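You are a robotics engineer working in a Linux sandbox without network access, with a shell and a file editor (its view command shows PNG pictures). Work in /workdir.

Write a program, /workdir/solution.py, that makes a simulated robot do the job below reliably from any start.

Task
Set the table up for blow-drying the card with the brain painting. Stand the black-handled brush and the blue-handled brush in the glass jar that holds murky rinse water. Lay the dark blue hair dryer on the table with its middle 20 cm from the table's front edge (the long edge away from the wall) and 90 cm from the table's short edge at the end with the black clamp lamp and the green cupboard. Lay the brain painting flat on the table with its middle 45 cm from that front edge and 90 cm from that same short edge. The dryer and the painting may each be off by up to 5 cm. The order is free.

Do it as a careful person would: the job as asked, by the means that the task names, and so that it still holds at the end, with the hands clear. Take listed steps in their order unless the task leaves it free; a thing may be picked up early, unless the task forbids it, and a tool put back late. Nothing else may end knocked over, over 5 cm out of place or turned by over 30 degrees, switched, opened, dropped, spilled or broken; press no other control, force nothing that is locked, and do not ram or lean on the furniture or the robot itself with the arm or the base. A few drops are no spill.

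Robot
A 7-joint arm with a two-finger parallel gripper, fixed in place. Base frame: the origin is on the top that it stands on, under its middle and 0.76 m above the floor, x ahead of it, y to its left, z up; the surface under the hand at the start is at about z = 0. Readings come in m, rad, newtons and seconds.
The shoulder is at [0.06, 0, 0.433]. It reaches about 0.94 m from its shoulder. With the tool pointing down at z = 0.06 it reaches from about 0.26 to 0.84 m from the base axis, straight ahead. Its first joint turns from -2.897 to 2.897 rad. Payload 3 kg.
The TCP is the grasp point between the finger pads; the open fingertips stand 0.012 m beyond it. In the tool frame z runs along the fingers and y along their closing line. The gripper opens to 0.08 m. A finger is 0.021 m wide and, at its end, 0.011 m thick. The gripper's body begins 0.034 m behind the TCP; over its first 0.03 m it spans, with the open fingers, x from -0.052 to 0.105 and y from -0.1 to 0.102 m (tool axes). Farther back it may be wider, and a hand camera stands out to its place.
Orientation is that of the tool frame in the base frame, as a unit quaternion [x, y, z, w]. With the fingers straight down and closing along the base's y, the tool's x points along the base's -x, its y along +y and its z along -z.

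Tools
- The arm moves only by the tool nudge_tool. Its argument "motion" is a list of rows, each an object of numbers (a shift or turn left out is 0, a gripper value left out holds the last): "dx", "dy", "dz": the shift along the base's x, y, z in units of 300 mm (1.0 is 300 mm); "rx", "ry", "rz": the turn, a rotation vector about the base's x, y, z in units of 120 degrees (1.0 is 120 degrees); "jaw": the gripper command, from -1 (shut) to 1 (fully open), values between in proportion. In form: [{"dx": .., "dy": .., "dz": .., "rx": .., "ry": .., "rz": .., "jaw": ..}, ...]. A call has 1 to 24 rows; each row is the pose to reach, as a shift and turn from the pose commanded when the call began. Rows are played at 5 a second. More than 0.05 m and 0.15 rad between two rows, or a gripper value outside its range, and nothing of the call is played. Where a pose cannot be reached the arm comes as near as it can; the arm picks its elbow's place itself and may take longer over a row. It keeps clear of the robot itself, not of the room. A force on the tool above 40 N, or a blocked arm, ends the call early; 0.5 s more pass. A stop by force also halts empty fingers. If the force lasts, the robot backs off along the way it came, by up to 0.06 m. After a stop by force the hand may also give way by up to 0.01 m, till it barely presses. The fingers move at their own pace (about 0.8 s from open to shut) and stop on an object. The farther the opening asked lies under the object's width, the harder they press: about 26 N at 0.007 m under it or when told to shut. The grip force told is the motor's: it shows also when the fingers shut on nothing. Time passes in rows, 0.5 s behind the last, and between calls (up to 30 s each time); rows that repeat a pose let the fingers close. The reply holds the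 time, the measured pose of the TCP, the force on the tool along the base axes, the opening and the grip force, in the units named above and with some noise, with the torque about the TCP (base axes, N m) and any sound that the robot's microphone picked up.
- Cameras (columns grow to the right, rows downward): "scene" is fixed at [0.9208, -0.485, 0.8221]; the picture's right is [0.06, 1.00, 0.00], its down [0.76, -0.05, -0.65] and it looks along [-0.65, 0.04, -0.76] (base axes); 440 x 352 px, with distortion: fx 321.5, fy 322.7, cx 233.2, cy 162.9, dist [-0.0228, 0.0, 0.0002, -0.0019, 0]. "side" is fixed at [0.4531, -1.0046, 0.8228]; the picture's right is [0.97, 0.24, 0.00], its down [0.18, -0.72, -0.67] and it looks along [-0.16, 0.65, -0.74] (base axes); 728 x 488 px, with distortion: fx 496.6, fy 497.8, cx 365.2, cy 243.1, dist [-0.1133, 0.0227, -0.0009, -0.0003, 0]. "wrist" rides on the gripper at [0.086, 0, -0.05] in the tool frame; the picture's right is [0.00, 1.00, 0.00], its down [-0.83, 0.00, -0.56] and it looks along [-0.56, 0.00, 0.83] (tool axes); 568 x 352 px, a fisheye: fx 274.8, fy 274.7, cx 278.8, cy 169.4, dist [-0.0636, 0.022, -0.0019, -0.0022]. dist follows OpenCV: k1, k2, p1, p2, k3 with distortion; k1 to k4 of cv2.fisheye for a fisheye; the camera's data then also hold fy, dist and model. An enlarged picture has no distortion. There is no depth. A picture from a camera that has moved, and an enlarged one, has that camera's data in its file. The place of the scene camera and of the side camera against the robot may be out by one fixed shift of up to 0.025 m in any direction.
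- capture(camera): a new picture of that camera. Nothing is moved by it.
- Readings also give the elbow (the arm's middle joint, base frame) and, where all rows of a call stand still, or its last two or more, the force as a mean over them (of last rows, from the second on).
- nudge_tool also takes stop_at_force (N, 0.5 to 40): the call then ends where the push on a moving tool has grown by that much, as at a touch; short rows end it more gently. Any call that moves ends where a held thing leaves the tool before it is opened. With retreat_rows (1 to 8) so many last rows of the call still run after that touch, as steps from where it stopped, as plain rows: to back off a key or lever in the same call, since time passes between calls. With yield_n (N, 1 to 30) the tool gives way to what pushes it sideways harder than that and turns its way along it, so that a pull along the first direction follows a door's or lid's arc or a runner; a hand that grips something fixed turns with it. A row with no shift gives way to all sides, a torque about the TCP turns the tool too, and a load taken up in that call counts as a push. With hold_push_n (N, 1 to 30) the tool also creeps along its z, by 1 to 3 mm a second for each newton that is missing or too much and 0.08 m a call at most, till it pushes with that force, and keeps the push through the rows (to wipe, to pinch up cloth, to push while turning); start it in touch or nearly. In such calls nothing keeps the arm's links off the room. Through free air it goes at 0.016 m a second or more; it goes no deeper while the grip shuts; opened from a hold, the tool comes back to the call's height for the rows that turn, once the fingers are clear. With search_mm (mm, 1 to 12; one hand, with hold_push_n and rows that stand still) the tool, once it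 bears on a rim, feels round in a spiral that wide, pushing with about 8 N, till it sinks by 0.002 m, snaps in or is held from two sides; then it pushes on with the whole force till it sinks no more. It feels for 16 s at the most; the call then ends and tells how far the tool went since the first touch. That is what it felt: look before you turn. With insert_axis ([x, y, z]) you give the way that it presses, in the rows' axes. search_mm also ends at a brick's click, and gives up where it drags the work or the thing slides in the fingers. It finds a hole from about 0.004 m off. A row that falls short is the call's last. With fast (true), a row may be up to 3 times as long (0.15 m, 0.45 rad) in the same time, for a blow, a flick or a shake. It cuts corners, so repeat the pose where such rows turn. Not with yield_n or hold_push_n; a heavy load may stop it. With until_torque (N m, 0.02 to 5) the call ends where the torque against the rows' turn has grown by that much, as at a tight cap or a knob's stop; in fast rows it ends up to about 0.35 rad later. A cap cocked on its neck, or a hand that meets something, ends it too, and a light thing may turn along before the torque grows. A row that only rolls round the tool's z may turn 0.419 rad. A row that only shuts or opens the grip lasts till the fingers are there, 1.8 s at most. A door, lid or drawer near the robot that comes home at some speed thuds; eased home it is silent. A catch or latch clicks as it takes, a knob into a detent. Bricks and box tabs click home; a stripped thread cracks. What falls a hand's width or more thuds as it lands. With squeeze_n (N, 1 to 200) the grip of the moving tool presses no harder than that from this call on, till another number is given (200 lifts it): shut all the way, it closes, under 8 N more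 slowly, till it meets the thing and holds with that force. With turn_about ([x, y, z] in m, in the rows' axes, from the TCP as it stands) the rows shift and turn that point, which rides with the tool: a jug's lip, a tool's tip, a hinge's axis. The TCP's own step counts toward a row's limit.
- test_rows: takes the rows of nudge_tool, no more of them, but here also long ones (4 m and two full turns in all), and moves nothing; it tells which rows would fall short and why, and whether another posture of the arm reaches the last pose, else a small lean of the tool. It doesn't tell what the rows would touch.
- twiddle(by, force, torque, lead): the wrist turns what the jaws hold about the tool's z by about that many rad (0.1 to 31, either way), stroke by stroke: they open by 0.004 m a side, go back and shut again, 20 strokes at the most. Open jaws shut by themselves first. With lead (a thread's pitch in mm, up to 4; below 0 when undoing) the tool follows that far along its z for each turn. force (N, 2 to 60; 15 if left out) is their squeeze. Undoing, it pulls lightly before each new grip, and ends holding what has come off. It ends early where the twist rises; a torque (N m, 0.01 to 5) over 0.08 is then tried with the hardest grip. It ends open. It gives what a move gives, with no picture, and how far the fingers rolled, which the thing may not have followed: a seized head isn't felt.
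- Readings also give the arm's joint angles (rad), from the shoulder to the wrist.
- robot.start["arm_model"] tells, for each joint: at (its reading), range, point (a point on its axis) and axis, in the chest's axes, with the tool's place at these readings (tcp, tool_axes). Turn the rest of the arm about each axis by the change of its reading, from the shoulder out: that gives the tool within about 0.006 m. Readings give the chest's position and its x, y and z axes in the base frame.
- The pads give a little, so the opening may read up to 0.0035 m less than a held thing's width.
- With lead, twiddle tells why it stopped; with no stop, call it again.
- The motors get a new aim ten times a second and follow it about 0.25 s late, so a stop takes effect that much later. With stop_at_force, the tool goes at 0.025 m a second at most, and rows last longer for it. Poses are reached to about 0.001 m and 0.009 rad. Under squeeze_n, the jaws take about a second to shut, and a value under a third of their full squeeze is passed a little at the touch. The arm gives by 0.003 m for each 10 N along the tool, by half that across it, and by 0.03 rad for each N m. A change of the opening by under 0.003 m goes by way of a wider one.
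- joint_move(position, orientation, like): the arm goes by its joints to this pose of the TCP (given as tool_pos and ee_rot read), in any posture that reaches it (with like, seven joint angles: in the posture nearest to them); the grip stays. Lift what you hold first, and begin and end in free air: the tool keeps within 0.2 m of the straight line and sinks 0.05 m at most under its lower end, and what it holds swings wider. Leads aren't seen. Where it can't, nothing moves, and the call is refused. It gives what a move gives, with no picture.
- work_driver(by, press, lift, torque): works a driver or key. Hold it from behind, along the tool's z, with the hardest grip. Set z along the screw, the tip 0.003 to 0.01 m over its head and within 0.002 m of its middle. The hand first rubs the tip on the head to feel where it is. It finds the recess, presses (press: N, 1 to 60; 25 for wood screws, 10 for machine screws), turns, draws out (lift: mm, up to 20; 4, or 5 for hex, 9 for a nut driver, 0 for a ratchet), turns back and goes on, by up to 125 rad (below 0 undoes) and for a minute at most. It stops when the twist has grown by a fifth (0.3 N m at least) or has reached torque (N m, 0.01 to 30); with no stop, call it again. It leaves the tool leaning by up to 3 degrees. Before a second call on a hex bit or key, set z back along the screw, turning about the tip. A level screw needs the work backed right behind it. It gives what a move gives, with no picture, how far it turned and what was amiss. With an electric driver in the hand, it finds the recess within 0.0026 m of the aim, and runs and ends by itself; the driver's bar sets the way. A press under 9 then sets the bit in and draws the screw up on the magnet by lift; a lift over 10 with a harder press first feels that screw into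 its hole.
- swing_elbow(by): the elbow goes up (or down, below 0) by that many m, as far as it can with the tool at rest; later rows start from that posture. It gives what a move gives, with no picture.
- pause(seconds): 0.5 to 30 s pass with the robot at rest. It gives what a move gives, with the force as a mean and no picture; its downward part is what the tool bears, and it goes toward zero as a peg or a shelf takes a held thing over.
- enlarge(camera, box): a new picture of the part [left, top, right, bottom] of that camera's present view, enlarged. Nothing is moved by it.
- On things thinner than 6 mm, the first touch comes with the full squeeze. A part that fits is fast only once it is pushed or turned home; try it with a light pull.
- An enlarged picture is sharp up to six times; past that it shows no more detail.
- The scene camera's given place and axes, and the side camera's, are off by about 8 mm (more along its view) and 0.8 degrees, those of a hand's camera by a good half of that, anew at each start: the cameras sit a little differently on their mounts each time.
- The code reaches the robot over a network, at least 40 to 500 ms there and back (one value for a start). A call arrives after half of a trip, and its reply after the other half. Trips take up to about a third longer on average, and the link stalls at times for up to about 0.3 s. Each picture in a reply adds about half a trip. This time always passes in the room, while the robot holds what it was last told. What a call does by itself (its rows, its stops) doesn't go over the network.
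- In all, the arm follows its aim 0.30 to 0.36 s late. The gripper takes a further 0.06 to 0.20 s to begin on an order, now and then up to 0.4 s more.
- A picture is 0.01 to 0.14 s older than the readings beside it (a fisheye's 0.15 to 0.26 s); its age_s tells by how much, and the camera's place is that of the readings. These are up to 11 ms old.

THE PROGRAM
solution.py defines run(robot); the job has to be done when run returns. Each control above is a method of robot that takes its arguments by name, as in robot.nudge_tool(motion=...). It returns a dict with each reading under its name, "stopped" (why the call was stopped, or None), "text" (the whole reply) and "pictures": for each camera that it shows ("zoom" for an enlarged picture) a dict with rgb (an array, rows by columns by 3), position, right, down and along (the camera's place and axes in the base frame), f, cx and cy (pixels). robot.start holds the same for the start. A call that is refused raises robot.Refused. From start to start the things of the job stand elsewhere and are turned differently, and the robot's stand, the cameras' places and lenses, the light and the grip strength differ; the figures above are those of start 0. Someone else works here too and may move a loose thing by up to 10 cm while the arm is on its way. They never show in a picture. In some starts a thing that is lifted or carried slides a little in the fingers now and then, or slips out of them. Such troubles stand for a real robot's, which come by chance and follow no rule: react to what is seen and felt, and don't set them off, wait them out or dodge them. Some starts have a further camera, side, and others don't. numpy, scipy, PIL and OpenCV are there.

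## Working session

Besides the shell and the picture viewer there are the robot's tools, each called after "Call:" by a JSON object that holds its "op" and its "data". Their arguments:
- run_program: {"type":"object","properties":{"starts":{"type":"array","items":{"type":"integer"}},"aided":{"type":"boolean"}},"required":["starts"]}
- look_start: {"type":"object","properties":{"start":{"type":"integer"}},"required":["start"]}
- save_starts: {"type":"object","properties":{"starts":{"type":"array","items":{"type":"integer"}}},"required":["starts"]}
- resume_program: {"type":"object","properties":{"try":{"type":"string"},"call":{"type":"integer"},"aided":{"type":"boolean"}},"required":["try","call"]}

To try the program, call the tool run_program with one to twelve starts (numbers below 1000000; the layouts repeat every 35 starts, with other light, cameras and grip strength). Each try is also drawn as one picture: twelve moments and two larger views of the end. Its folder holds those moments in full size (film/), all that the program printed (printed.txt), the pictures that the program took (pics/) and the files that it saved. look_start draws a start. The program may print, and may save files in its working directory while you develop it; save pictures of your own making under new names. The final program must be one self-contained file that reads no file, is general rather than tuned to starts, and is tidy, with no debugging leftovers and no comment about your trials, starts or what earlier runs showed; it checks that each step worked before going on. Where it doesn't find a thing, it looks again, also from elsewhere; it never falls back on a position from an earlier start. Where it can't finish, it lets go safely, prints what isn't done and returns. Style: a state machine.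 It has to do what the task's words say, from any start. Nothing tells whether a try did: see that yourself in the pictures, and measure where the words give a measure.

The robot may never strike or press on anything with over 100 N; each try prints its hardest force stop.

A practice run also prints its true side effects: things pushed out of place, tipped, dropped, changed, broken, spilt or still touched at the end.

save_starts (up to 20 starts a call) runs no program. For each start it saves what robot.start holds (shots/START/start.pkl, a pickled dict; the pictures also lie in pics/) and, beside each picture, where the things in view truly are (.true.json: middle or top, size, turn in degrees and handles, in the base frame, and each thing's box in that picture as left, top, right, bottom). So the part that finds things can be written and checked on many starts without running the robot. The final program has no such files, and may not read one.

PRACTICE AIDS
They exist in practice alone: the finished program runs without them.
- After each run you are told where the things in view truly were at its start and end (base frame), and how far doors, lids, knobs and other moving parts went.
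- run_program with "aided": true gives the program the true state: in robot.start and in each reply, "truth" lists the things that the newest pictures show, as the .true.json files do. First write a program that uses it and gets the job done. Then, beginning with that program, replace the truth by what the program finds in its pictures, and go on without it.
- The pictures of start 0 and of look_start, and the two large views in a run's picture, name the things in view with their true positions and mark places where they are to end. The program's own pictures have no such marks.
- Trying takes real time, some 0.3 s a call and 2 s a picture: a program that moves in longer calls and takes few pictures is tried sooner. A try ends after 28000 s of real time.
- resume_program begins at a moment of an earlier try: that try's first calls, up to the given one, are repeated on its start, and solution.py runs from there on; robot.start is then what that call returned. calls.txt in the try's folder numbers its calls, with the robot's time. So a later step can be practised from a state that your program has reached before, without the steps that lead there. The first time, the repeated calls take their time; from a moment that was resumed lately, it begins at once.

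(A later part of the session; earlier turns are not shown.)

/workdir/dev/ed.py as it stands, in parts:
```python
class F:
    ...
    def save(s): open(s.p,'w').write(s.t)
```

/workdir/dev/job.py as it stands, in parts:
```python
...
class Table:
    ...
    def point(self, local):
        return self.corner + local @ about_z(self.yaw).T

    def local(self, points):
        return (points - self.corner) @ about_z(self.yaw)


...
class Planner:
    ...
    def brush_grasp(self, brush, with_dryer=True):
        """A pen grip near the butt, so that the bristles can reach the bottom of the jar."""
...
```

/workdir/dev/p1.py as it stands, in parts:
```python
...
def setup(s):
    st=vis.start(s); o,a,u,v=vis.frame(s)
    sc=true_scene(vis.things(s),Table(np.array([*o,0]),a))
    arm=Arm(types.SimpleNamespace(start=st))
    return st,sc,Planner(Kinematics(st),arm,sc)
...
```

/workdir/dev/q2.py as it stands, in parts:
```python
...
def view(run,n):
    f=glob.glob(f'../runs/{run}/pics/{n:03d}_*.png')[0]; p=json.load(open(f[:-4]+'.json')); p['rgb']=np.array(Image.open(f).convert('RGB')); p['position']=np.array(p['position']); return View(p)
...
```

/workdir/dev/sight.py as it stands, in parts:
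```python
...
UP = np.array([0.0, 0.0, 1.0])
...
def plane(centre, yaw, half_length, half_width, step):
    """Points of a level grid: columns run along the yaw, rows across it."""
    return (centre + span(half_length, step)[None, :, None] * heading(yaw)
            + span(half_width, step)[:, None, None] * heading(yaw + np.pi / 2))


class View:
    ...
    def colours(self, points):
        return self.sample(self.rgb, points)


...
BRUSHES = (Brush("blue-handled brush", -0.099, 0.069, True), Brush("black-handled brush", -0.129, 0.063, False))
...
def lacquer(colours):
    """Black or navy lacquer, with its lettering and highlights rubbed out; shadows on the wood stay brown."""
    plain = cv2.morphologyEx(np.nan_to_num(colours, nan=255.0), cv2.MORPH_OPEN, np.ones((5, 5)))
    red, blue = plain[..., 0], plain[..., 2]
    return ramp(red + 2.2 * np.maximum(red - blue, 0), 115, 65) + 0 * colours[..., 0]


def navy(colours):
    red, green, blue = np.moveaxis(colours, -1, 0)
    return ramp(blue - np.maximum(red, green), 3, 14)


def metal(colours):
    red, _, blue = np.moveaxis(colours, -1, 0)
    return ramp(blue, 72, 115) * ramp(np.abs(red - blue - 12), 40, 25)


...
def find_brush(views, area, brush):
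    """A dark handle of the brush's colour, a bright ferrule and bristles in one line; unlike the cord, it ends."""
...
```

View /workdir/runs/054_start454/film.png

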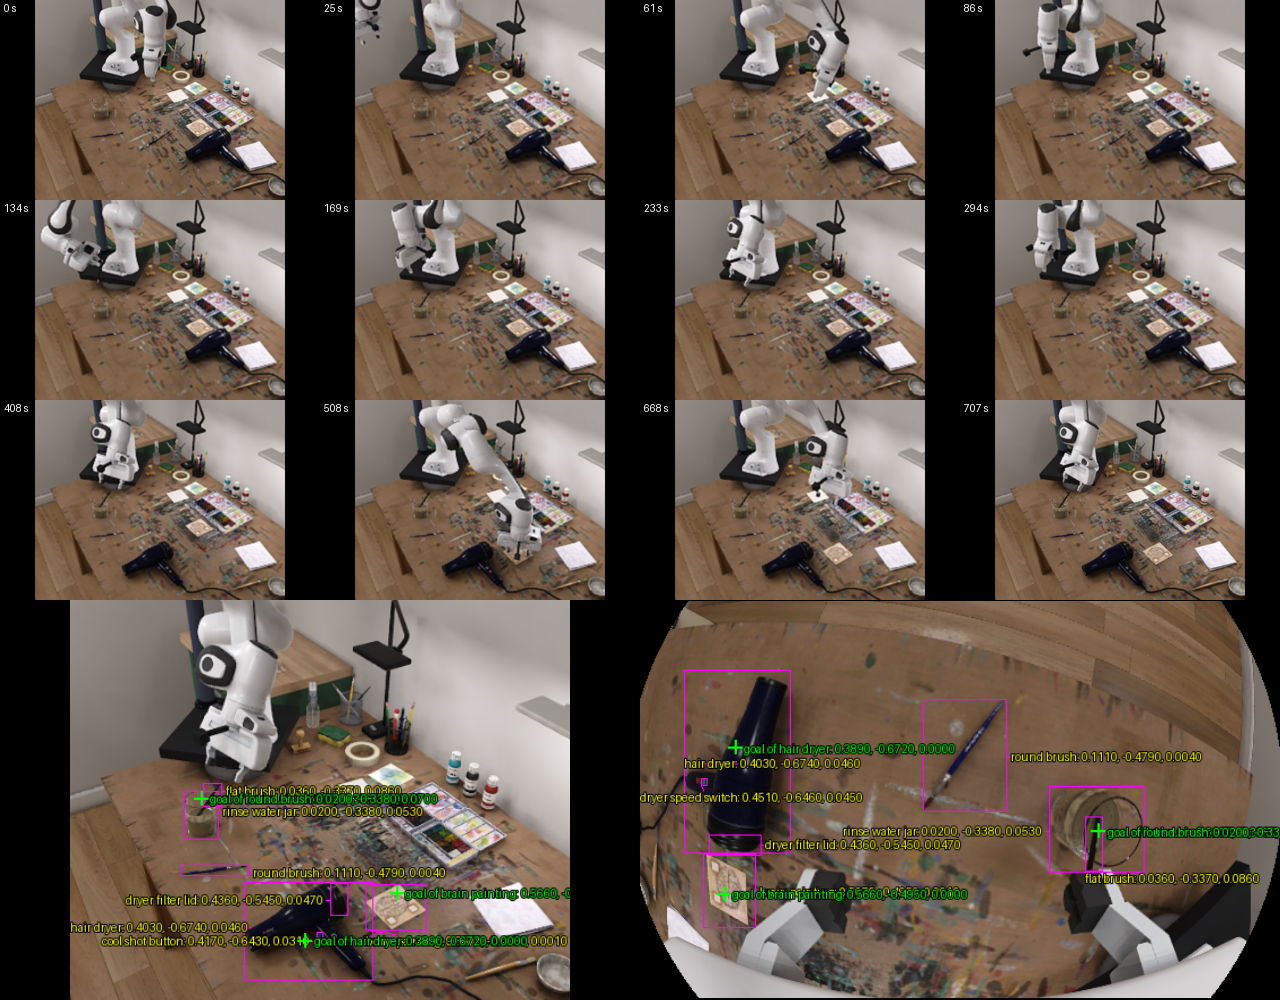

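View /workdir/runs/054_start447/film.png

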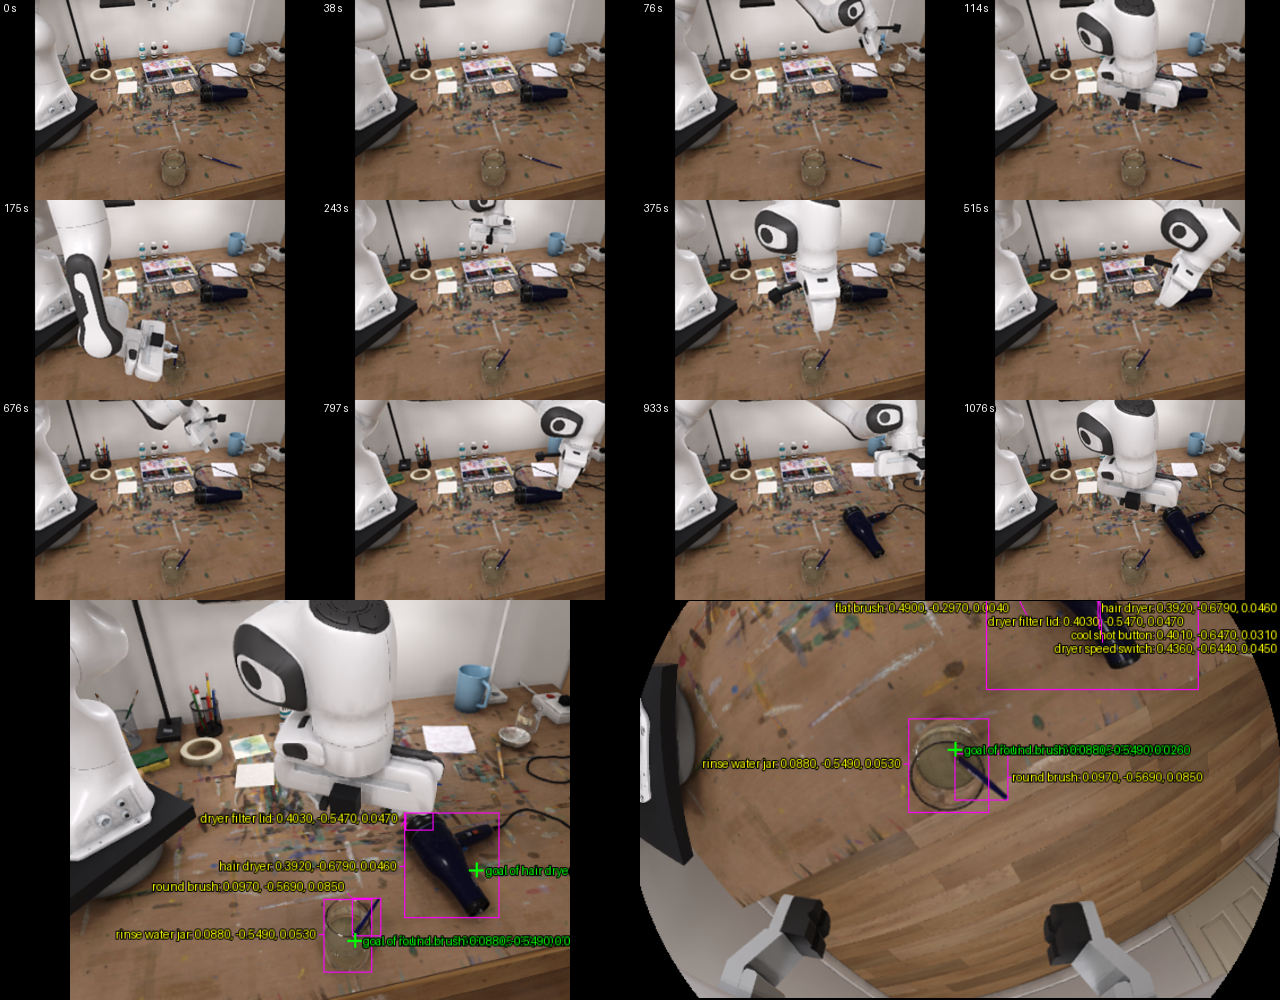

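```bash
cd /workdir && cat dev/q2.py; cat dev/sight.py
```

```text
import json,glob,sys
from p1 import *
from PIL import Image
def view(run,n):
    f=glob.glob(f'../runs/{run}/pics/{n:03d}_*.png')[0]; p=json.load(open(f[:-4]+'.json')); p['rgb']=np.array(Image.open(f).convert('RGB')); p['position']=np.array(p['position']); return View(p)
if __name__=='__main__':
    for ns in ([512,513,518,519,523,524,527,528,532,533,539,540,543,544],[567,568,572,573,579,580,585,586,590,591]):
        vs=[view('047_start425',n) for n in ns]
        print(find_card(vs,(np.array([.55,-.55,0]),0,.3,.3)))
    st,sc,P=setup(5); sc.lying={}
    y=np.radians(52); sc.dryer=Sighting(np.array([.395,-.675,0])+about_z(y)@[0,0.071,0],y,1)
    for yaw in (0,.4,.8,1.2):
        sc.card=Sighting(np.array([.595,-.627,0]),yaw,1); a=P.card_slide(); d=sc.dryer; sc.dryer=None; b=P.card_slide(); sc.dryer=d; print(yaw,bool(a),bool(b))
    ims=[cv2.resize(np.array(Image.open(f'../runs/047_start425/pics/{n}_zoom.png').convert('RGB')),(520,480)) for n in (580,586,597)]
    Image.fromarray(np.hstack(ims)).save('../tmp/a.png')
"""Sets the table up for blow-drying the brain painting.

A state machine finds the table's edges, surveys the table with the wrist camera, stands the two brushes in the jar,
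lays the hair dryer at its place and slides the painting to its place. Each step is checked, and the job ends with a
survey that sees everything done.
"""
import itertools
from dataclasses import dataclass, replace
from enum import Enum, auto
from functools import partial

import cv2
import numpy as np
from scipy.optimize import least_squares
from scipy.spatial.distance import cdist
from scipy.spatial.transform import Rotation

UP = np.array([0.0, 0.0, 1.0])
FLAT = np.array([1.0, 1.0, 0.0])
CIRCLE = np.radians(np.arange(0, 360, 15))
WOOD = np.array([125.0, 95.0, 71.0])
UNSEEN = -1000.0


def heading(angle):
    return np.stack([np.cos(angle), np.sin(angle), np.zeros_like(angle, float)], -1)


def about_z(angle):
    ahead = heading(angle)
    return np.stack([ahead, np.cross(UP, ahead), np.broadcast_to(UP, ahead.shape)], -1)


def unit(vector):
    return vector / np.linalg.norm(vector, axis=-1, keepdims=True)


def wrap(angle):
    return (angle + np.pi) % (2 * np.pi) - np.pi


def span(half, step):
    return np.arange(-round(half / step), round(half / step) + 1) * step


def plane(centre, yaw, half_length, half_width, step):
    """Points of a level grid: columns run along the yaw, rows across it."""
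    return (centre + span(half_length, step)[None, :, None] * heading(yaw)
            + span(half_width, step)[:, None, None] * heading(yaw + np.pi / 2))


class View:
    """A picture, balanced on the colour of the wood, and the camera that took it."""

    def __init__(self, picture, error=np.zeros(6)):
        """The error of the camera's pose is a shift and a turn in its own axes."""
        self.lens = picture
        axes = np.array([picture[key] for key in ("right", "down", "along")], float)
        self.place = picture["position"] + error[:3] @ axes
        self.axes = Rotation.from_rotvec(error[3:]).as_matrix() @ axes
        rgb = picture["rgb"].astype(np.float32)
        red, green, blue = np.moveaxis(rgb, -1, 0)
        wood = (red > 1.1 * green) & (green > 1.1 * blue) & (red > 50)
        gain = WOOD / np.median(rgb[wood], 0) if wood.mean() > 0.1 else 1.0
        self.rgb = (rgb * gain).astype(np.float32)

    def hide(self, points, limit=1.3):
        """Blank out the convex hull of the points."""
        pixels = self.pixels(points, limit)
        if (pixels != UNSEEN).all():
            cv2.fillConvexPoly(self.rgb, cv2.convexHull(pixels.astype(np.int32)), (np.nan,) * 3)

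    def hide_own_hand(self, position, rotation, opening):
        outline = np.array([(x, opening / 2 + y, z) for x in (-0.013, 0.013) for y, z in (
            (-0.003, 0.015), (0.014, 0.015), (-0.003, -0.04), (0.03, -0.014), (0.04, -0.04))])
        palm = np.array([(x, y, z) for x in (-0.02, 0.02) for y in (0.0, 0.05, 0.11) for z in (-0.032, -0.06)])
        for part, side in itertools.product((outline, palm), (1, -1)):
            self.hide(position + (part * [1, side, 1]) @ rotation.T, limit=np.pi)

    def hide_spheres(self, spheres):
        for centre, radius in zip(spheres[:, :3], spheres[:, 3]):
            ray = unit(centre - self.place)
            across = unit(np.cross(ray, self.axes[0]))
            self.hide(centre + radius * heading(CIRCLE) @ [across, np.cross(ray, across), ray])

    def pixels(self, points, limit=1.0):
        x, y, z = np.moveaxis((points - self.place) @ self.axes.T, -1, 0)
        lens, k = self.lens, self.lens.get("dist")
        radius = np.hypot(x, y) + 1e-9
        angle = np.arctan2(radius, z)
        if lens.get("model") == "fisheye":
            square = angle ** 2
            scale = angle * (1 + square * (k[0] + square * (k[1] + square * (k[2] + square * k[3])))) / radius
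            a, b = x * scale, y * scale
        else:
            a, b = x / np.maximum(z, 0.01), y / np.maximum(z, 0.01)
            if k is not None:
                square = np.minimum(a * a + b * b, 2.0)
                scale = 1 + square * (k[0] + square * (k[1] + square * k[4]))
                a, b = (a * scale + 2 * k[2] * a * b + k[3] * (square + 2 * a * a),
                        b * scale + 2 * k[3] * a * b + k[2] * (square + 2 * b * b))
        pixels = np.stack([lens["cx"] + lens["f"] * a, lens["cy"] + lens.get("fy", lens["f"]) * b], -1)
        pixels[angle > limit] = UNSEEN
        return pixels.astype(np.float32)

    def sample(self, image, points):
        """The values of an image, laid over the picture, at a table of points; NaN where they are not in it."""
        return cv2.remap(image, self.pixels(points), None, cv2.INTER_LINEAR, borderValue=(np.nan,) * 3)

    def colours(self, points):
        return self.sample(self.rgb, points)


def shade(colours):
    """Logarithmic brightness, zero for bare wood."""
    return np.log((colours.mean(-1) + 15) / (WOOD.mean() + 15)).astype(np.float32)


def smooth(image, sigma):
    """Gaussian blur that leaves out, and keeps, the unseen pixels."""
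    seen = np.isfinite(image).astype(np.float32)
    blurred = cv2.GaussianBlur(np.nan_to_num(image), (0, 0), sigma) / (cv2.GaussianBlur(seen, (0, 0), sigma) + 1e-6)
    return np.where(seen > 0, blurred, np.nan).astype(np.float32)


def camera_error(views, centre, trusted=()):
    """The error of pose, common to the views, that best makes the table's stains coincide in all and trusted ones."""
    step, half = 0.002, 0.45
    grid = plane(centre, 0.0, half, half, step)
    everyone = [*views, *trusted]
    maps = [shade(view.colours(grid)) for view in everyone]
    inside = [cv2.erode(np.isfinite(image).astype(np.uint8), np.ones((25, 25))) for image in maps]
    maps = [np.nan_to_num(128 + 400 * (smooth(image, 1) - smooth(image, 6)), nan=128).clip(0, 255).astype(np.uint8)
            for image in maps]
    matches = []
    for a, b in itertools.combinations(range(len(everyone)), 2):
        marks = cv2.goodFeaturesToTrack(maps[a], 150, 0.02, 10, mask=inside[a] & inside[b])
        if a >= len(views) or marks is None:
            continue
        found, tracked, residue = cv2.calcOpticalFlowPyrLK(maps[a], maps[b], marks, None, winSize=(21, 21), maxLevel=3)
        good = (tracked[:, 0] > 0) & (residue[:, 0] < 13) & (np.linalg.norm(found - marks, axis=-1)[:, 0] < 30)
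        matches += [((a, b), np.column_stack([pair * step, [0, 0]])) for pair in np.hstack([marks, found])[good]]
    if len(matches) < 60:
        return None
    seen_by, stains = (np.array(column) for column in zip(*matches))
    places, axes = (np.array([getattr(view, name) for view in everyone])[seen_by] for name in ("place", "axes"))
    rays = np.einsum("npij,npj->npi", axes, grid[0, 0] + stains - places)
    suspect = seen_by[..., None] < len(views)

    def gaps(error):
        origin = places + suspect * (error[:3] @ axes)
        turned = np.where(suspect, rays @ Rotation.from_rotvec(error[3:]).as_matrix(), rays)
        ray = np.einsum("npi,npij->npj", turned, axes)
        hit = origin - ray * (origin[..., 2:] / ray[..., 2:])
        return np.append((hit[:, 0] - hit[:, 1])[:, :2], 0.1 * error)

    fit = least_squares(gaps, np.zeros(6))
    for scale in (0.01, 0.003, 0.001):
        fit = least_squares(gaps, fit.x, loss="cauchy", f_scale=scale)
    return fit.x if np.median(np.abs(fit.fun)) < 0.001 else None


def ramp(value, zero, one):
    return np.clip((value - zero) / (one - zero), 0.0, 1.0)


def average(values, axis=-1, unseen=0.0):
    """Mean of the seen values; `unseen` where there are none."""
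    seen = np.isfinite(values).sum(axis)
    return np.where(seen > 0, np.nansum(values, axis) / np.maximum(seen, 1), unseen)


class Chart:
    """Values laid out on a level grid."""

    def __init__(self, area, height, step):
        centre, self.yaw, half_length, half_width = area
        self.step = step
        self.grid = plane(centre * FLAT + height * UP, self.yaw, half_length, half_width, step)
        self.map = np.full(self.grid.shape[:2], np.nan, np.float32)

    def paint(self, views, feature):
        """Fill the chart with a feature of the views' colours; near and steep views count most."""
        total, weights = 0.0, 0.0
        for view in views:
            values = feature(view.colours(self.grid))
            rays = view.place - self.grid
            detail = view.lens["f"] * rays[..., 2] ** 2 / np.linalg.norm(rays, axis=-1) ** 3
            weight = np.isfinite(values) * detail ** 2
            total, weights = total + weight * np.nan_to_num(values), weights + weight
        self.map[weights > 0] = (total / (weights + 1e-9))[weights > 0]
        return self

    def under(self, poses, x, y, unseen=0.0):
        """The values at the points (x, y) of a thing's own frame, for each of its poses (x, y, yaw)."""
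        origin = (poses[:, :2] - self.grid[0, 0, :2]) @ about_z(self.yaw)[:2, :2]
        turn = np.exp(1j * (poses[:, 2:] - self.yaw))
        at = ((origin[:, :1] + 1j * origin[:, 1:] + turn * (x + 1j * y)) / self.step).astype(np.complex64)
        values = cv2.remap(self.map, at.real.copy(), at.imag.copy(), cv2.INTER_LINEAR, borderValue=np.nan)
        return np.where(np.isnan(values), np.float32(unseen), values)

    def ridge(self, poses, x):
        """How far the values on a thing's axis stand out from those a brush's width to either side."""
        left, right = (self.under(poses, x, side) for side in (-0.008, 0.008))
        return self.under(poses, x, 0.0) - 0.7 * np.maximum(left, right) - 0.3 * np.minimum(left, right)


@dataclass
class Sighting:
    place: np.ndarray
    yaw: float
    score: float
    side: int = 1


def best_fit(score, trials, steps):
    """The best of the trials, refined on ever finer grids, and its score."""
    scores = np.concatenate([score(trials[i:i + 8000]) for i in range(0, len(trials), 8000)])
    best = trials[np.argsort(-scores)[:20]]
    steps = np.array(list(itertools.product((0, -1, 1), repeat=len(steps)))) * steps
    for scale in (1, 1, 0.5, 0.5, 0.25, 0.25, 0.12):
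        trials = best[:, None] + scale * steps
        scores = score(trials.reshape(-1, best.shape[1])).reshape(len(best), -1)
        best = trials[np.arange(len(best)), scores.argmax(1)]
    return best[scores.max(1).argmax()], scores.max()


def best_pose(score, seeds, yaws, shift, turn, least):
    """The pose on the table that scores best, if it scores at least so much."""
    if not len(seeds):
        return None
    poses = np.column_stack([np.repeat(seeds, len(yaws), 0), np.tile(yaws, len(seeds))])
    (x, y, yaw), best = best_fit(score, poses, (shift, shift, turn))
    return Sighting(np.array([x, y, 0.0]), wrap(yaw), best) if best >= least else None


@dataclass(frozen=True)
class Brush:
    """A brush's ends are measured towards its bristles, from a point of its handle just behind the ferrule."""
    name: str
    butt: float
    tip: float
    blue: bool

    @property
    def length(self):
        return self.tip - self.butt

    def resembles(self, tint):
        return ramp(tint, 0.1, 0.5) if self.blue else ramp(tint, 0.5, 0.15)


BRUSHES = (Brush("blue-handled brush", -0.099, 0.069, True), Brush("black-handled brush", -0.129, 0.063, False))
FERRULE = (0.015, 0.049)
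BARREL_X = np.array([-0.113, -0.08, -0.05, -0.03, -0.01, 0.01, 0.03, 0.08, 0.105, 0.12])
BARREL_RADIUS = np.array([0.019, 0.0225, 0.026, 0.03, 0.036, 0.0405, 0.043, 0.045, 0.043, 0.03])
BARREL_HEIGHT = 0.0445
DRYER_HANDLE = np.array([[0.047, -0.03, -0.004], [0.068, -0.145, -0.03]])
JAR_RADIUS, JAR_MOUTH, JAR_HEIGHT, WATER_HEIGHT = 0.04, 0.035, 0.105, 0.057
CARD_SIDE = 0.10


def lacquer(colours):
    """Black or navy lacquer, with its lettering and highlights rubbed out; shadows on the wood stay brown."""
    plain = cv2.morphologyEx(np.nan_to_num(colours, nan=255.0), cv2.MORPH_OPEN, np.ones((5, 5)))
    red, blue = plain[..., 0], plain[..., 2]
    return ramp(red + 2.2 * np.maximum(red - blue, 0), 115, 65) + 0 * colours[..., 0]


def navy(colours):
    red, green, blue = np.moveaxis(colours, -1, 0)
    return ramp(blue - np.maximum(red, green), 3, 14)


def metal(colours):
    red, _, blue = np.moveaxis(colours, -1, 0)
    return ramp(blue, 72, 115) * ramp(np.abs(red - blue - 12), 40, 25)


def murk(colours):
    red, green, blue = np.moveaxis(colours + 1, -1, 0)
    return ramp(red / green, 1.29, 1.22) * ramp(green / blue, 1.0, 1.06)


def hair(colours):
    """Bristles are dark, or have taken the colour of the rinse water."""
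    _, green, blue = np.moveaxis(colours, -1, 0)
    return np.maximum(ramp(green, 85, 50), murk(colours) * ramp(blue / (green + 1), 0.9, 0.82))


def find_brush(views, area, brush):
    """A dark handle of the brush's colour, a bright ferrule and bristles in one line; unlike the cord, it ends."""
    dark, blue, bright, hairy = (Chart(area, 0.004, 0.00125).paint(views, feature)
                                 for feature in (lacquer, navy, metal, hair))
    shaft = np.linspace(brush.butt + 0.008, FERRULE[0] - 0.003, 16)
    lettering = (shaft > -0.06) & (shaft < -0.01)
    arc = np.exp(1j * np.linspace(-1.1, 1.1, 9))

    def match(poses):
        handle = dark.ridge(poses, shaft)
        handle[:, lettering] = np.maximum(handle[:, lettering], bright.ridge(poses, shaft[lettering]))
        whole = dark.under(poses, shaft[~lettering], 0.0).mean(1)
        ferrule = bright.ridge(poses, np.linspace(FERRULE[0] + 0.002, FERRULE[1] - 0.002, 6)).mean(1)
        bristles = hairy.under(poses, np.linspace(FERRULE[1] + 0.004, brush.tip - 0.006, 2), 0.0).mean(1)
        beyond = np.min([np.ptp(dark.under(poses, brush.butt - reach * arc.real, reach * arc.imag), 1)
                         for reach in (0.01, 0.018, 0.026)], 0)
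        colour = brush.resembles(blue.under(poses, shaft[2:], 0.0).mean(1))
        return (colour * whole * handle.mean(1).clip(0) ** 0.8 * ferrule.clip(0) ** 0.5 * (0.5 + 0.5 * bristles)
                * (1 - (0.2 if brush.blue else 0.45) * ramp(beyond, 0.25, 0.6)))

    lines = (dark.map - smooth(dark.map, 5) > 0.2) & (dark.map > 0.6)
    seeds = dark.grid[::3, ::3, :2][lines[::3, ::3]]
    return best_pose(match, seeds, np.radians(np.arange(0, 360, 4)), 0.002, 0.03, least=0.42)


def find_cord(views, area):
    """Points along the long, thin, black things on the table."""
    dark = Chart(area, 0.005, 0.002).paint(views, lambda colours: ramp(colours.max(-1), 75, 45))
    disc = cv2.getStructuringElement(cv2.MORPH_ELLIPSE, (9, 9))
    thin = cv2.morphologyEx(np.nan_to_num(dark.map), cv2.MORPH_TOPHAT, disc)
    ends = np.round(9 * heading(CIRCLE[:12])[:, :2]).astype(int)
    strokes = [cv2.line(np.zeros((19, 19), np.uint8), (9 + end).tolist(), (9 - end).tolist(), 1) for end in ends]
    lines = np.max([cv2.morphologyEx(thin, cv2.MORPH_OPEN, stroke) for stroke in strokes], 0) > 0.45
    _, labels, boxes, _ = cv2.connectedComponentsWithStats(cv2.dilate(lines.astype(np.uint8), np.ones((3, 3))))
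    lines &= np.hypot(boxes[:, 2], boxes[:, 3])[labels] * dark.step > 0.075
    return dark.grid[::2, ::2][lines[::2, ::2]]


def on_and_beside(view, image, rows):
    """An image's values at straight rows of points in space, and a brush's width to their sides."""
    across = 0.007 * unit(np.cross(rows[:, -1] - rows[:, 0], rows[:, 0] - view.place))[:, None]
    left, middle, right = (view.sample(image, rows + side * across) for side in (-1, 0, 1))
    return middle, 0.7 * np.fmax(left, right) + 0.3 * np.fmin(left, right)


def find_held(view, grip, axes, brush, ahead):
    """How far a held brush has swung from the first axis towards the second, and how far its tip is from the grip.

    Where the handle is in front of something dark, only its hue, the ferrule and the bristles tell.
    """
    dark, blue, bright = lacquer(view.rgb), navy(view.rgb), metal(view.rgb)
    x = np.arange(brush.butt - 0.026, brush.tip - 0.003, 0.004)
    handle, ferrule, bristles = (np.digitize(x, (brush.butt, *FERRULE)) == part for part in (1, 2, 3))

    def match(trials):
        swing, offset, slide = trials.T
        along = (x - brush.tip + ahead + slide[:, None])[..., None] * (heading(swing)[:, None, :2] @ axes)
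        rows = grip + offset[:, None, None] * axes[1] + along
        on, beside = on_and_beside(view, dark, rows)
        hue, shine = (np.subtract(*on_and_beside(view, image, rows)).clip(0) for image in (blue, bright))
        line = on - beside
        evidence = np.select([handle, ferrule, bristles],
                             [np.fmax(line, hue * brush.blue) + on - 1, shine - line.clip(0), line.clip(0)],
                             default=-line.clip(0))
        oddness = 0.1 * np.abs(swing) + 0.1 * (offset / 0.006) ** 2 + np.abs(slide)
        return np.nansum(evidence, 1) / handle.sum() - oddness

    trials = itertools.product(span(1.2, 0.03), span(0.006, 0.003), np.arange(0.02, brush.length, 0.008) - ahead)
    (swing, _, slide), score = best_fit(match, np.array(list(trials)), (0.015, 0.0015, 0.004))
    return (swing, ahead + slide) if score > 0.2 else None


def find_standing(views, jar, brush):
    """The ends of a handle of the brush's colour that all views show rising out of the jar."""
    maps = [(view, lacquer(view.rgb), cv2.dilate(np.nan_to_num(navy(view.rgb)), np.ones((3, 3)))) for view in views]

    def axis(trials):
        foot = jar + np.column_stack([trials[:, :2], np.full(len(trials), 0.008)])
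        return foot, unit(jar + np.column_stack([trials[:, 2:], np.full(len(trials), JAR_HEIGHT)]) - foot)

    def match(trials):
        foot, direction = axis(trials)
        handles = foot[:, None] + np.linspace(0.08, brush.length - 0.01, 12)[:, None] * direction[:, None]
        on, beside = np.stack([average(np.array(on_and_beside(view, dark, handles))) for view, dark, _ in maps], 1)
        tint = np.median([average(view.sample(blue, handles)) for view, _, blue in maps], 0)
        inside = np.linalg.norm(trials.reshape(-1, 2, 2), axis=-1).max(1) < JAR_MOUTH
        return inside * on.min(0) ** 2 * (on - beside).mean(0) * brush.resembles(tint)

    feet, mouths = (plane(0.0, 0.0, JAR_MOUTH, JAR_MOUTH, step)[..., :2].reshape(-1, 2) for step in (0.011, 0.003))
    trials = np.hstack([np.repeat(feet, len(mouths), 0), np.tile(mouths, (len(feet), 1))])
    best, score = best_fit(match, trials, (0.006, 0.006, 0.002, 0.002))
    (foot,), (direction,) = axis(best[None])
    return np.array([foot, foot + brush.length * direction]) if score > 0.2 else None


def find_dryer(views, area):
    """The middle of the dryer's barrel, its yaw from nozzle to rear, and the side that its handle is on."""
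    def plastic(colours):
        red, _, blue = np.moveaxis(smooth(colours, 0.6), -1, 0)
        return ramp(red, 100, 60) * ramp(blue - 0.75 * red, -2, 2)

    dark = Chart(area, BARREL_HEIGHT, 0.002).paint(views, plastic)
    x = np.linspace(-0.11, 0.10, 15)
    radius = np.interp(x, BARREL_X, BARREL_RADIUS)
    grip = DRYER_HANDLE[0] + np.linspace(0.3, 0.95, 6)[:, None] * (DRYER_HANDLE[1] - DRYER_HANDLE[0])

    def outline(margin, side):
        ends = np.array([-0.012, 0.0, 0.012])
        return (np.concatenate([x, x, grip[:, 0] - 0.015 - margin, grip[:, 0] + 0.015 + margin,
                                [BARREL_X[0] - margin] * 3, [BARREL_X[-1] + margin] * 3]),
                np.concatenate([radius + margin, -radius - margin, side * grip[:, 1], side * grip[:, 1], ends, ends]))

    def match(poses, side):
        inside = sum(dark.under(poses, *outline(-margin, side), unseen=0.3) for margin in (0.003, 0.011))
        outside = sum(dark.under(poses, *outline(margin, side), unseen=0.3) for margin in (0.003, 0.011))
        return (inside - outside).mean(1) / 2

    seeds = dark.grid[::3, ::3, :2][smooth(dark.map, 8)[::3, ::3] > 0.85]
    yaws = np.radians(np.arange(0, 360, 8))
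    found = {side: best_pose(partial(match, side=side), seeds, yaws, 0.004, 0.06, least=0.45) for side in (1, -1)}
    return max((replace(sighting, side=side) for side, sighting in found.items() if sighting),
               key=lambda sighting: sighting.score, default=None)


def find_jar(views, area, doubt=0.0):
    """A thin dark rim above opaque olive water, which may glare; with some doubt if it is off the area's middle."""
    def thin_line(colours):
        level = shade(colours)
        closed = cv2.morphologyEx(np.nan_to_num(level), cv2.MORPH_CLOSE, np.ones((5, 5)))
        return ramp(closed - level, 0.03, 0.3)

    def murk_or_glare(colours):
        return np.maximum(murk(colours), ramp(colours.min(-1), 190, 220))

    rim = Chart(area, JAR_HEIGHT, 0.0015).paint(views, thin_line)
    surface = Chart(area, WATER_HEIGHT, 0.003).paint(views, murk_or_glare)
    bottom = Chart(area, 0.015, 0.003).paint(views, murk)
    ring = np.exp(2j * np.pi * np.arange(36) / 36)

    def circle(chart, poses, radius):
        values = chart.under(poses, radius * ring.real, radius * ring.imag, np.nan)
        return np.nansum(values, 1) / np.maximum(np.isfinite(values).sum(1), 0.7 * len(ring))

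    def match(poses):
        within, on, beyond = (circle(rim, poses, JAR_MOUTH + offset) for offset in (-0.005, 0.0, 0.005))
        top, base = (circle(chart, poses, 0.012) + circle(chart, poses, 0.024) for chart in (surface, bottom))
        trust = 1 - doubt * ramp(np.linalg.norm(poses[:, :2] - area[0][:2], axis=1), 0.01, 0.02)
        return trust * (on - (within + beyond) / 2).clip(0) * ramp(top, 0.0, 1.2) * ramp(base, -0.2, 1.0)

    return best_pose(match, surface.grid[..., :2][smooth(surface.map, 5) > 0.4], np.zeros(1), 0.0015, 0.0, least=0.3)


def find_card(views, area):
    """The beige square with a line drawing in its middle."""
    def beige(colours):
        red, green, blue = np.moveaxis(cv2.dilate(np.nan_to_num(colours), np.ones((3, 3))) + 1, -1, 0)
        return ramp(green, 125, 155) * ramp(red / blue, 1.1, 1.2) * ramp(red / green, 1.02, 1.07) + 0 * colours[..., 0]

    paper = Chart(area, 0.001, 0.002).paint(views, beige)
    along = np.linspace(-1, 1, 8, endpoint=False)
    square = np.concatenate([(along + 1j) * 1j ** k for k in range(4)])

    def border(poses, half):
        return paper.under(poses, half * square.real, half * square.imag).mean(1)

    def match(poses):
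        inside = np.mean([border(poses, half) for half in (0.015, 0.03, 0.042, CARD_SIDE / 2 - 0.002)], 0)
        return inside - (border(poses, CARD_SIDE / 2 + 0.004) + border(poses, CARD_SIDE / 2 + 0.01)) / 2

    seeds = paper.grid[::2, ::2, :2][smooth(paper.map, 10)[::2, ::2] > 0.3]
    return best_pose(match, seeds, np.radians(np.arange(0, 90, 6)), 0.003, 0.05, least=0.4)


def table_direction(views):
    """The direction from the robot's foot to the dryer, the one large navy thing; roughly along the table."""
    grid = plane(BARREL_HEIGHT * UP, 0.0, 1.15, 1.15, 0.006)
    votes = 0.0
    for view in views:
        red, green, blue = np.moveaxis(view.colours(grid), -1, 0)
        dark_blue = (blue > 1.4 * np.maximum(red, green) + 2) & (blue < 80)
        votes += cv2.GaussianBlur(dark_blue.astype(np.float32), (0, 0), 6)
    votes[np.linalg.norm(grid * FLAT, axis=-1) < 0.33] = 0
    x, y, _ = grid.reshape(-1, 3)[votes.argmax()]
    return np.arctan2(y, x) if votes.max() > 0.1 else None


def find_edge(views, area, turns):
    """The table's edge that runs along the area, with the table to its left.

    On the table all views show the same texture at the same place; beyond the edge, where the floor lies deeper,
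    they differ.
    """
    centre, yaw, half_length, half_width = area
    alike, border = (Chart((centre, yaw, half_length + 0.1, half_width + 0.15), 0.0, 0.002) for _ in range(2))
    tones = [np.log(smooth(view.colours(alike.grid), 1.0) + 15) for view in views]
    grain = np.array([np.tanh((tone - smooth(tone, 4)).mean(-1) / 0.03) for tone in tones])
    count, power = np.isfinite(grain).sum(0), np.nansum(grain ** 2, 0)
    shared, total = (cv2.GaussianBlur(image.astype(np.float32), (0, 0), 2)
                     for image in (np.nansum(grain, 0) ** 2 - power, (count - 1) * power))
    steps = np.array([ramp(np.linalg.norm(np.gradient(tone, axis=0), axis=-1), 0.0, 0.04) for tone in tones])
    alike.map[count >= 2] = (shared / (total + 1e-3))[count >= 2]
    border.map[count >= 2] = np.exp(average(np.log(steps + 0.05), 0))[count >= 2]
    along = span(half_length, 0.01)
    x, depth = (axis.ravel() for axis in np.meshgrid(along, np.arange(0.008, 0.06, 0.01)))

    def match(poses):
        sides = np.nan_to_num(alike.under(poses, x, depth, np.nan) - alike.under(poses, x, -depth, np.nan)).mean(1)
        return sides * border.under(poses, along, 0.0).mean(1)

    seeds = (centre + span(half_width, 0.002)[:, None] * heading(yaw + np.pi / 2))[:, :2]
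    return best_pose(match, seeds, yaw + turns, 0.001, 0.003 * (len(turns) > 1), least=0.2)
```

```bash
cd /workdir/dev && ls ../runs/054_start454/pics | grep png | sed 's/.png//' | tr '\n' ' '; echo; cat > q12.py <<'EOF'
from q2 import *
import job,sight
run='054_start454'
st,sc,P=setup(454%35); T=sc.table
names=sorted(int(f.split('/')[-1][:3]) for f in glob.glob(f'../runs/{run}/pics/*_zoom.png'))
pairs=[n for n in names if glob.glob(f'../runs/{run}/pics/{n-1:03d}_wrist.png')]
print(pairs)
bf=sight.best_fit; fits=[]
def best_fit(*a):
    r=bf(*a); fits.append(r); return r
sight.best_fit=best_fit
area=(T.point([0.78,0.3,0]),T.yaw,0.52,0.33)
vs=[view(run,n) for n in pairs[:5]]
for b in BRUSHES: print(b.name,find_brush(vs,area,b),fits[-1])
print('true',sc.lying[BRUSHES[0]],T.local(sc.lying[BRUSHES[0]].place))
print('grasp',P.brush_grasp(BRUSHES[0]) is not None)
s=sc.lying[BRUSHES[0]]
ims=[]
for v in vs[:2]:
    c=v.colours(plane(s.place+0.004*UP,s.yaw,0.13,0.03,0.0003)); ims.append(np.nan_to_num(c).clip(0,255).astype('u1'))
    c=v.colours(plane(s.place+0.004*UP,s.yaw,0.13,0.03,0.00125))
    ims.append(cv2.resize((np.nan_to_num(np.stack([metal(c),lacquer(c),navy(c)],-1))*255).astype('u1'),ims[0].shape[1::-1],interpolation=cv2.INTER_NEAREST))
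Image.fromarray(np.vstack(ims)).save('../tmp/a.png')
EOF
python3 q12.py
```

```text
000_scene 000_side 000_wrist 003_wrist 008_wrist 013_wrist 016_wrist 020_wrist 024_wrist 029_wrist 034_wrist 035_zoom 038_wrist 039_zoom 049_wrist 050_zoom 055_wrist 056_zoom 062_wrist 063_zoom 068_wrist 069_zoom 074_zoom 079_zoom 084_zoom 089_wrist 090_zoom 094_wrist 095_zoom 098_wrist 115_zoom 119_zoom 130_zoom 134_zoom 139_zoom 142_wrist 143_zoom 147_wrist 148_zoom 157_wrist 158_zoom 162_wrist 163_zoom 169_wrist 170_zoom 175_wrist 176_zoom 180_zoom 185_zoom 189_zoom 194_wrist 195_zoom 198_wrist 199_zoom 203_wrist 204_zoom 207_wrist 208_zoom 211_wrist 212_zoom 216_wrist 217_zoom 224_wrist 225_zoom 229_wrist 230_zoom 235_wrist 236_zoom 240_zoom 244_zoom 249_zoom 253_wrist 254_zoom 259_wrist 276_wrist 277_zoom 280_wrist 281_zoom 285_wrist 286_zoom 290_wrist 291_zoom 297_wrist 298_zoom 302_wrist 303_zoom 307_zoom 312_zoom 318_zoom 323_wrist 324_zoom 327_wrist 328_zoom 331_wrist 332_zoom 335_wrist 336_zoom 339_wrist 340_zoom 345_wrist 346_zoom 352_wrist 353_zoom 357_wrist 358_zoom 363_wrist 364_zoom 368_zoom 372_zoom 376_zoom 381_wrist 382_zoom 386_wrist 396_wrist 400_wrist 401_zoom 404_wrist 405_zoom 408_wrist 409_zoom 413_wrist 414_zoom 420_wrist 421_zoom 425_wrist 426_zoom 430_zoom 434_zoom 440_zoom 445_wrist 446_zoom 449_wrist 450_zoom 453_wrist 454_zoom 457_wrist 458_zoom 461_wrist 462_zoom 466_wrist 467_zoom 474_wrist 475_zoom 479_wrist 480_zoom 484_wrist 485_zoom 489_zoom 493_zoom 498_zoom 502_wrist 503_zoom 506_wrist 507_zoom 510_wrist 511_zoom 515_wrist 516_zoom 520_wrist 521_zoom 527_wrist 528_zoom 532_wrist 533_zoom 537_zoom 541_zoom 546_zoom 551_wrist 552_zoom 
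[35, 39, 50, 56, 63, 69, 90, 95, 143, 148, 158, 163, 170, 176, 195, 199, 204, 208, 212, 217, 225, 230, 236, 254, 277, 281, 286, 291, 298, 303, 324, 328, 332, 336, 340, 346, 353, 358, 364, 382, 401, 405, 409, 414, 421, 426, 446, 450, 454, 458, 462, 467, 475, 480, 485, 503, 507, 511, 516, 521, 528, 533, 552]
blue-handled brush None (array([ 0.13, -0.48,  0.42]), np.float32(0.27461898))
black-handled brush None (array([ 0.62, -0.3 ,  2.31]), np.float32(0.19350438))
true Sighting(place=array([ 0.12, -0.47,  0.  ]), yaw=np.float64(0.4188790204786391), score=1, side=1) [0.57 0.15 0.  ]
grasp True
```

View /workdir/tmp/a.png

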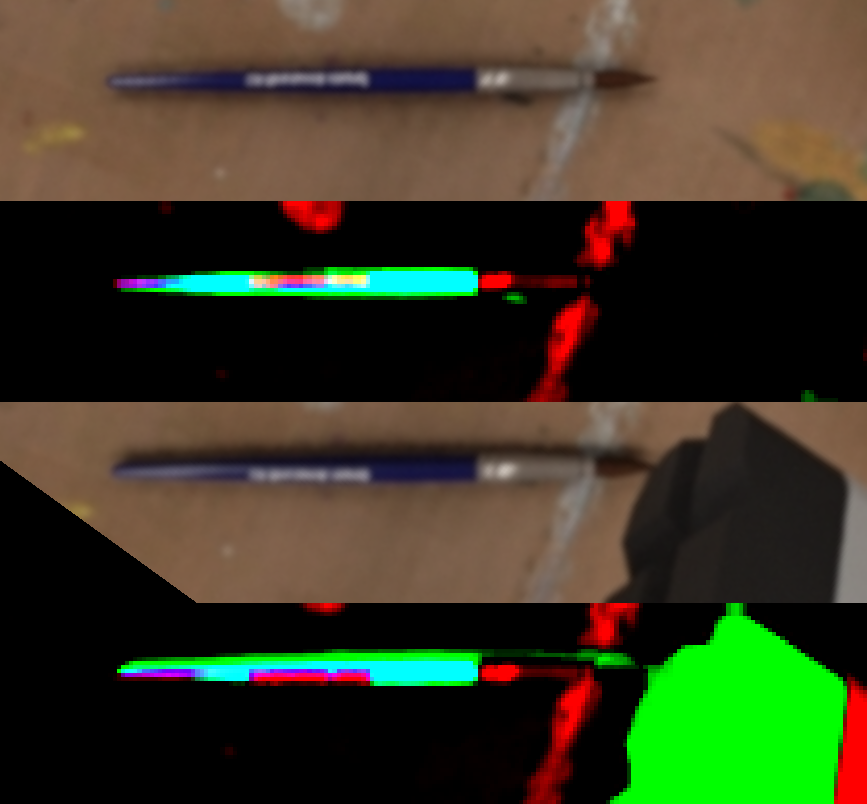

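```bash
cd /workdir/dev && ls; ls -la ../runs/*/rec.pkl | awk '{s+=$5; n++} END {print n, s/1e6}'; ls ../runs/054_start447/pics | grep png | sed 's/.png//' | tr '\n' ' '; echo; cat > q13.py <<'EOF'
from q2 import *
run='054_start447'
fs=sorted(glob.glob(f'../runs/{run}/film/*.png'))
print([f.split('/')[-1] for f in fs])
ims=[Image.open(f).crop((60,0,380,260)).resize((400,325)) for f in fs[:12]]
o=Image.new('RGB',(1600,975))
for i,im in enumerate(ims): o.paste(im,(400*(i%4),325*(i//4)))
o.save('../tmp/a.png')
EOF
python3 q13.py
```

```text
__pycache__
b1.py
b10.py
b11.py
b2.py
b9.py
base.py
build.py
c9.py
calls.py
chk.py
d9.py
ds.py
e1.py
e2.py
e3.py
ed.py
f1.py
g1.py
h1.py
h2.py
h3.py
h4.py
h5.py
harness.py
j1.py
j2.py
job.py
k1.py
kin.py
l1.py
l2.py
l3.py
l4.py
lg.sh
m9.py
mont.py
o1.py
p1.py
p2.py
p3.py
plan.py
q1.py
q10.py
q11.py
q12.py
q2.py
q3.py
q4.py
q5.py
q6.py
q7.py
q8.py
q9.py
r1.py
s1.py
sight.py
t1.py
t10.py
t2.py
t3.py
t4.py
t5.py
t6.py
t7.py
t8.py
t9.py
v1.py
v2.py
v3.py
v4.py
v5.py
vis.py
w1.py
w2.py
w3.py
x_drag.py
x_grasp.py
61 1989.48
000_scene 000_side 000_wrist 006_wrist 011_wrist 016_wrist 020_wrist 023_wrist 028_wrist 033_wrist 038_wrist 039_zoom 043_wrist 044_zoom 054_wrist 055_zoom 060_wrist 061_zoom 068_wrist 069_zoom 074_wrist 075_zoom 079_zoom 084_zoom 089_zoom 093_wrist 094_zoom 099_wrist 115_zoom 119_zoom 130_zoom 134_zoom 139_zoom 142_wrist 159_wrist 160_zoom 164_wrist 165_zoom 171_wrist 172_zoom 175_wrist 176_zoom 182_wrist 183_zoom 188_wrist 189_zoom 192_zoom 196_zoom 201_zoom 205_wrist 206_zoom 210_wrist 211_zoom 215_wrist 216_zoom 219_wrist 220_zoom 224_wrist 225_zoom 231_wrist 232_zoom 235_wrist 236_zoom 241_wrist 242_zoom 245_zoom 252_zoom 256_zoom 261_wrist 274_wrist 275_zoom 279_wrist 280_zoom 289_wrist 290_zoom 294_wrist 295_zoom 301_wrist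 302_zoom 306_wrist 307_zoom 310_zoom 315_zoom 319_zoom 323_wrist 324_zoom 327_wrist 328_zoom 333_wrist 334_zoom 342_wrist 343_zoom 348_wrist 349_zoom 355_wrist 356_zoom 359_wrist 360_zoom 364_wrist 365_zoom 369_zoom 375_zoom 379_zoom 384_wrist 400_wrist 401_zoom 405_wrist 406_zoom 410_wrist 411_zoom 415_wrist 416_zoom 420_wrist 421_zoom 426_wrist 427_zoom 430_zoom 434_zoom 438_zoom 441_wrist 442_zoom 445_wrist 447_zoom 450_wrist 451_zoom 459_wrist 460_zoom 463_wrist 464_zoom 470_wrist 472_zoom 476_wrist 477_zoom 482_wrist 483_zoom 486_zoom 490_zoom 494_zoom 499_wrist 512_wrist 513_zoom 518_wrist 519_zoom 523_wrist 524_zoom 528_wrist 529_zoom 534_wrist 535_zoom 539_wrist 540_zoom 543_zoom 548_zoom 556_zoom 562_wrist 563_zoom 566_wrist 567_zoom 574_wrist 575_zoom 578_wrist 579_zoom 582_wrist 583_zoom 589_wrist 590_zoom 593_wrist 594_zoom 598_wrist 599_zoom 602_zoom 608_zoom 613_zoom 617_wrist 618_zoom 621_wrist 622_zoom 626_wrist 627_zoom 631_wrist 632_zoom 639_wrist 640_zoom 644_wrist 645_zoom 648_zoom 653_zoom 661_zoom 
['00_0s.png', '01_38s.png', '02_76s.png', '03_114s.png', '04_175s.png', '05_243s.png', '06_375s.png', '07_515s.png', '08_676s.png', '09_797s.png', '10_933s.png', '11_1076s.png']
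```

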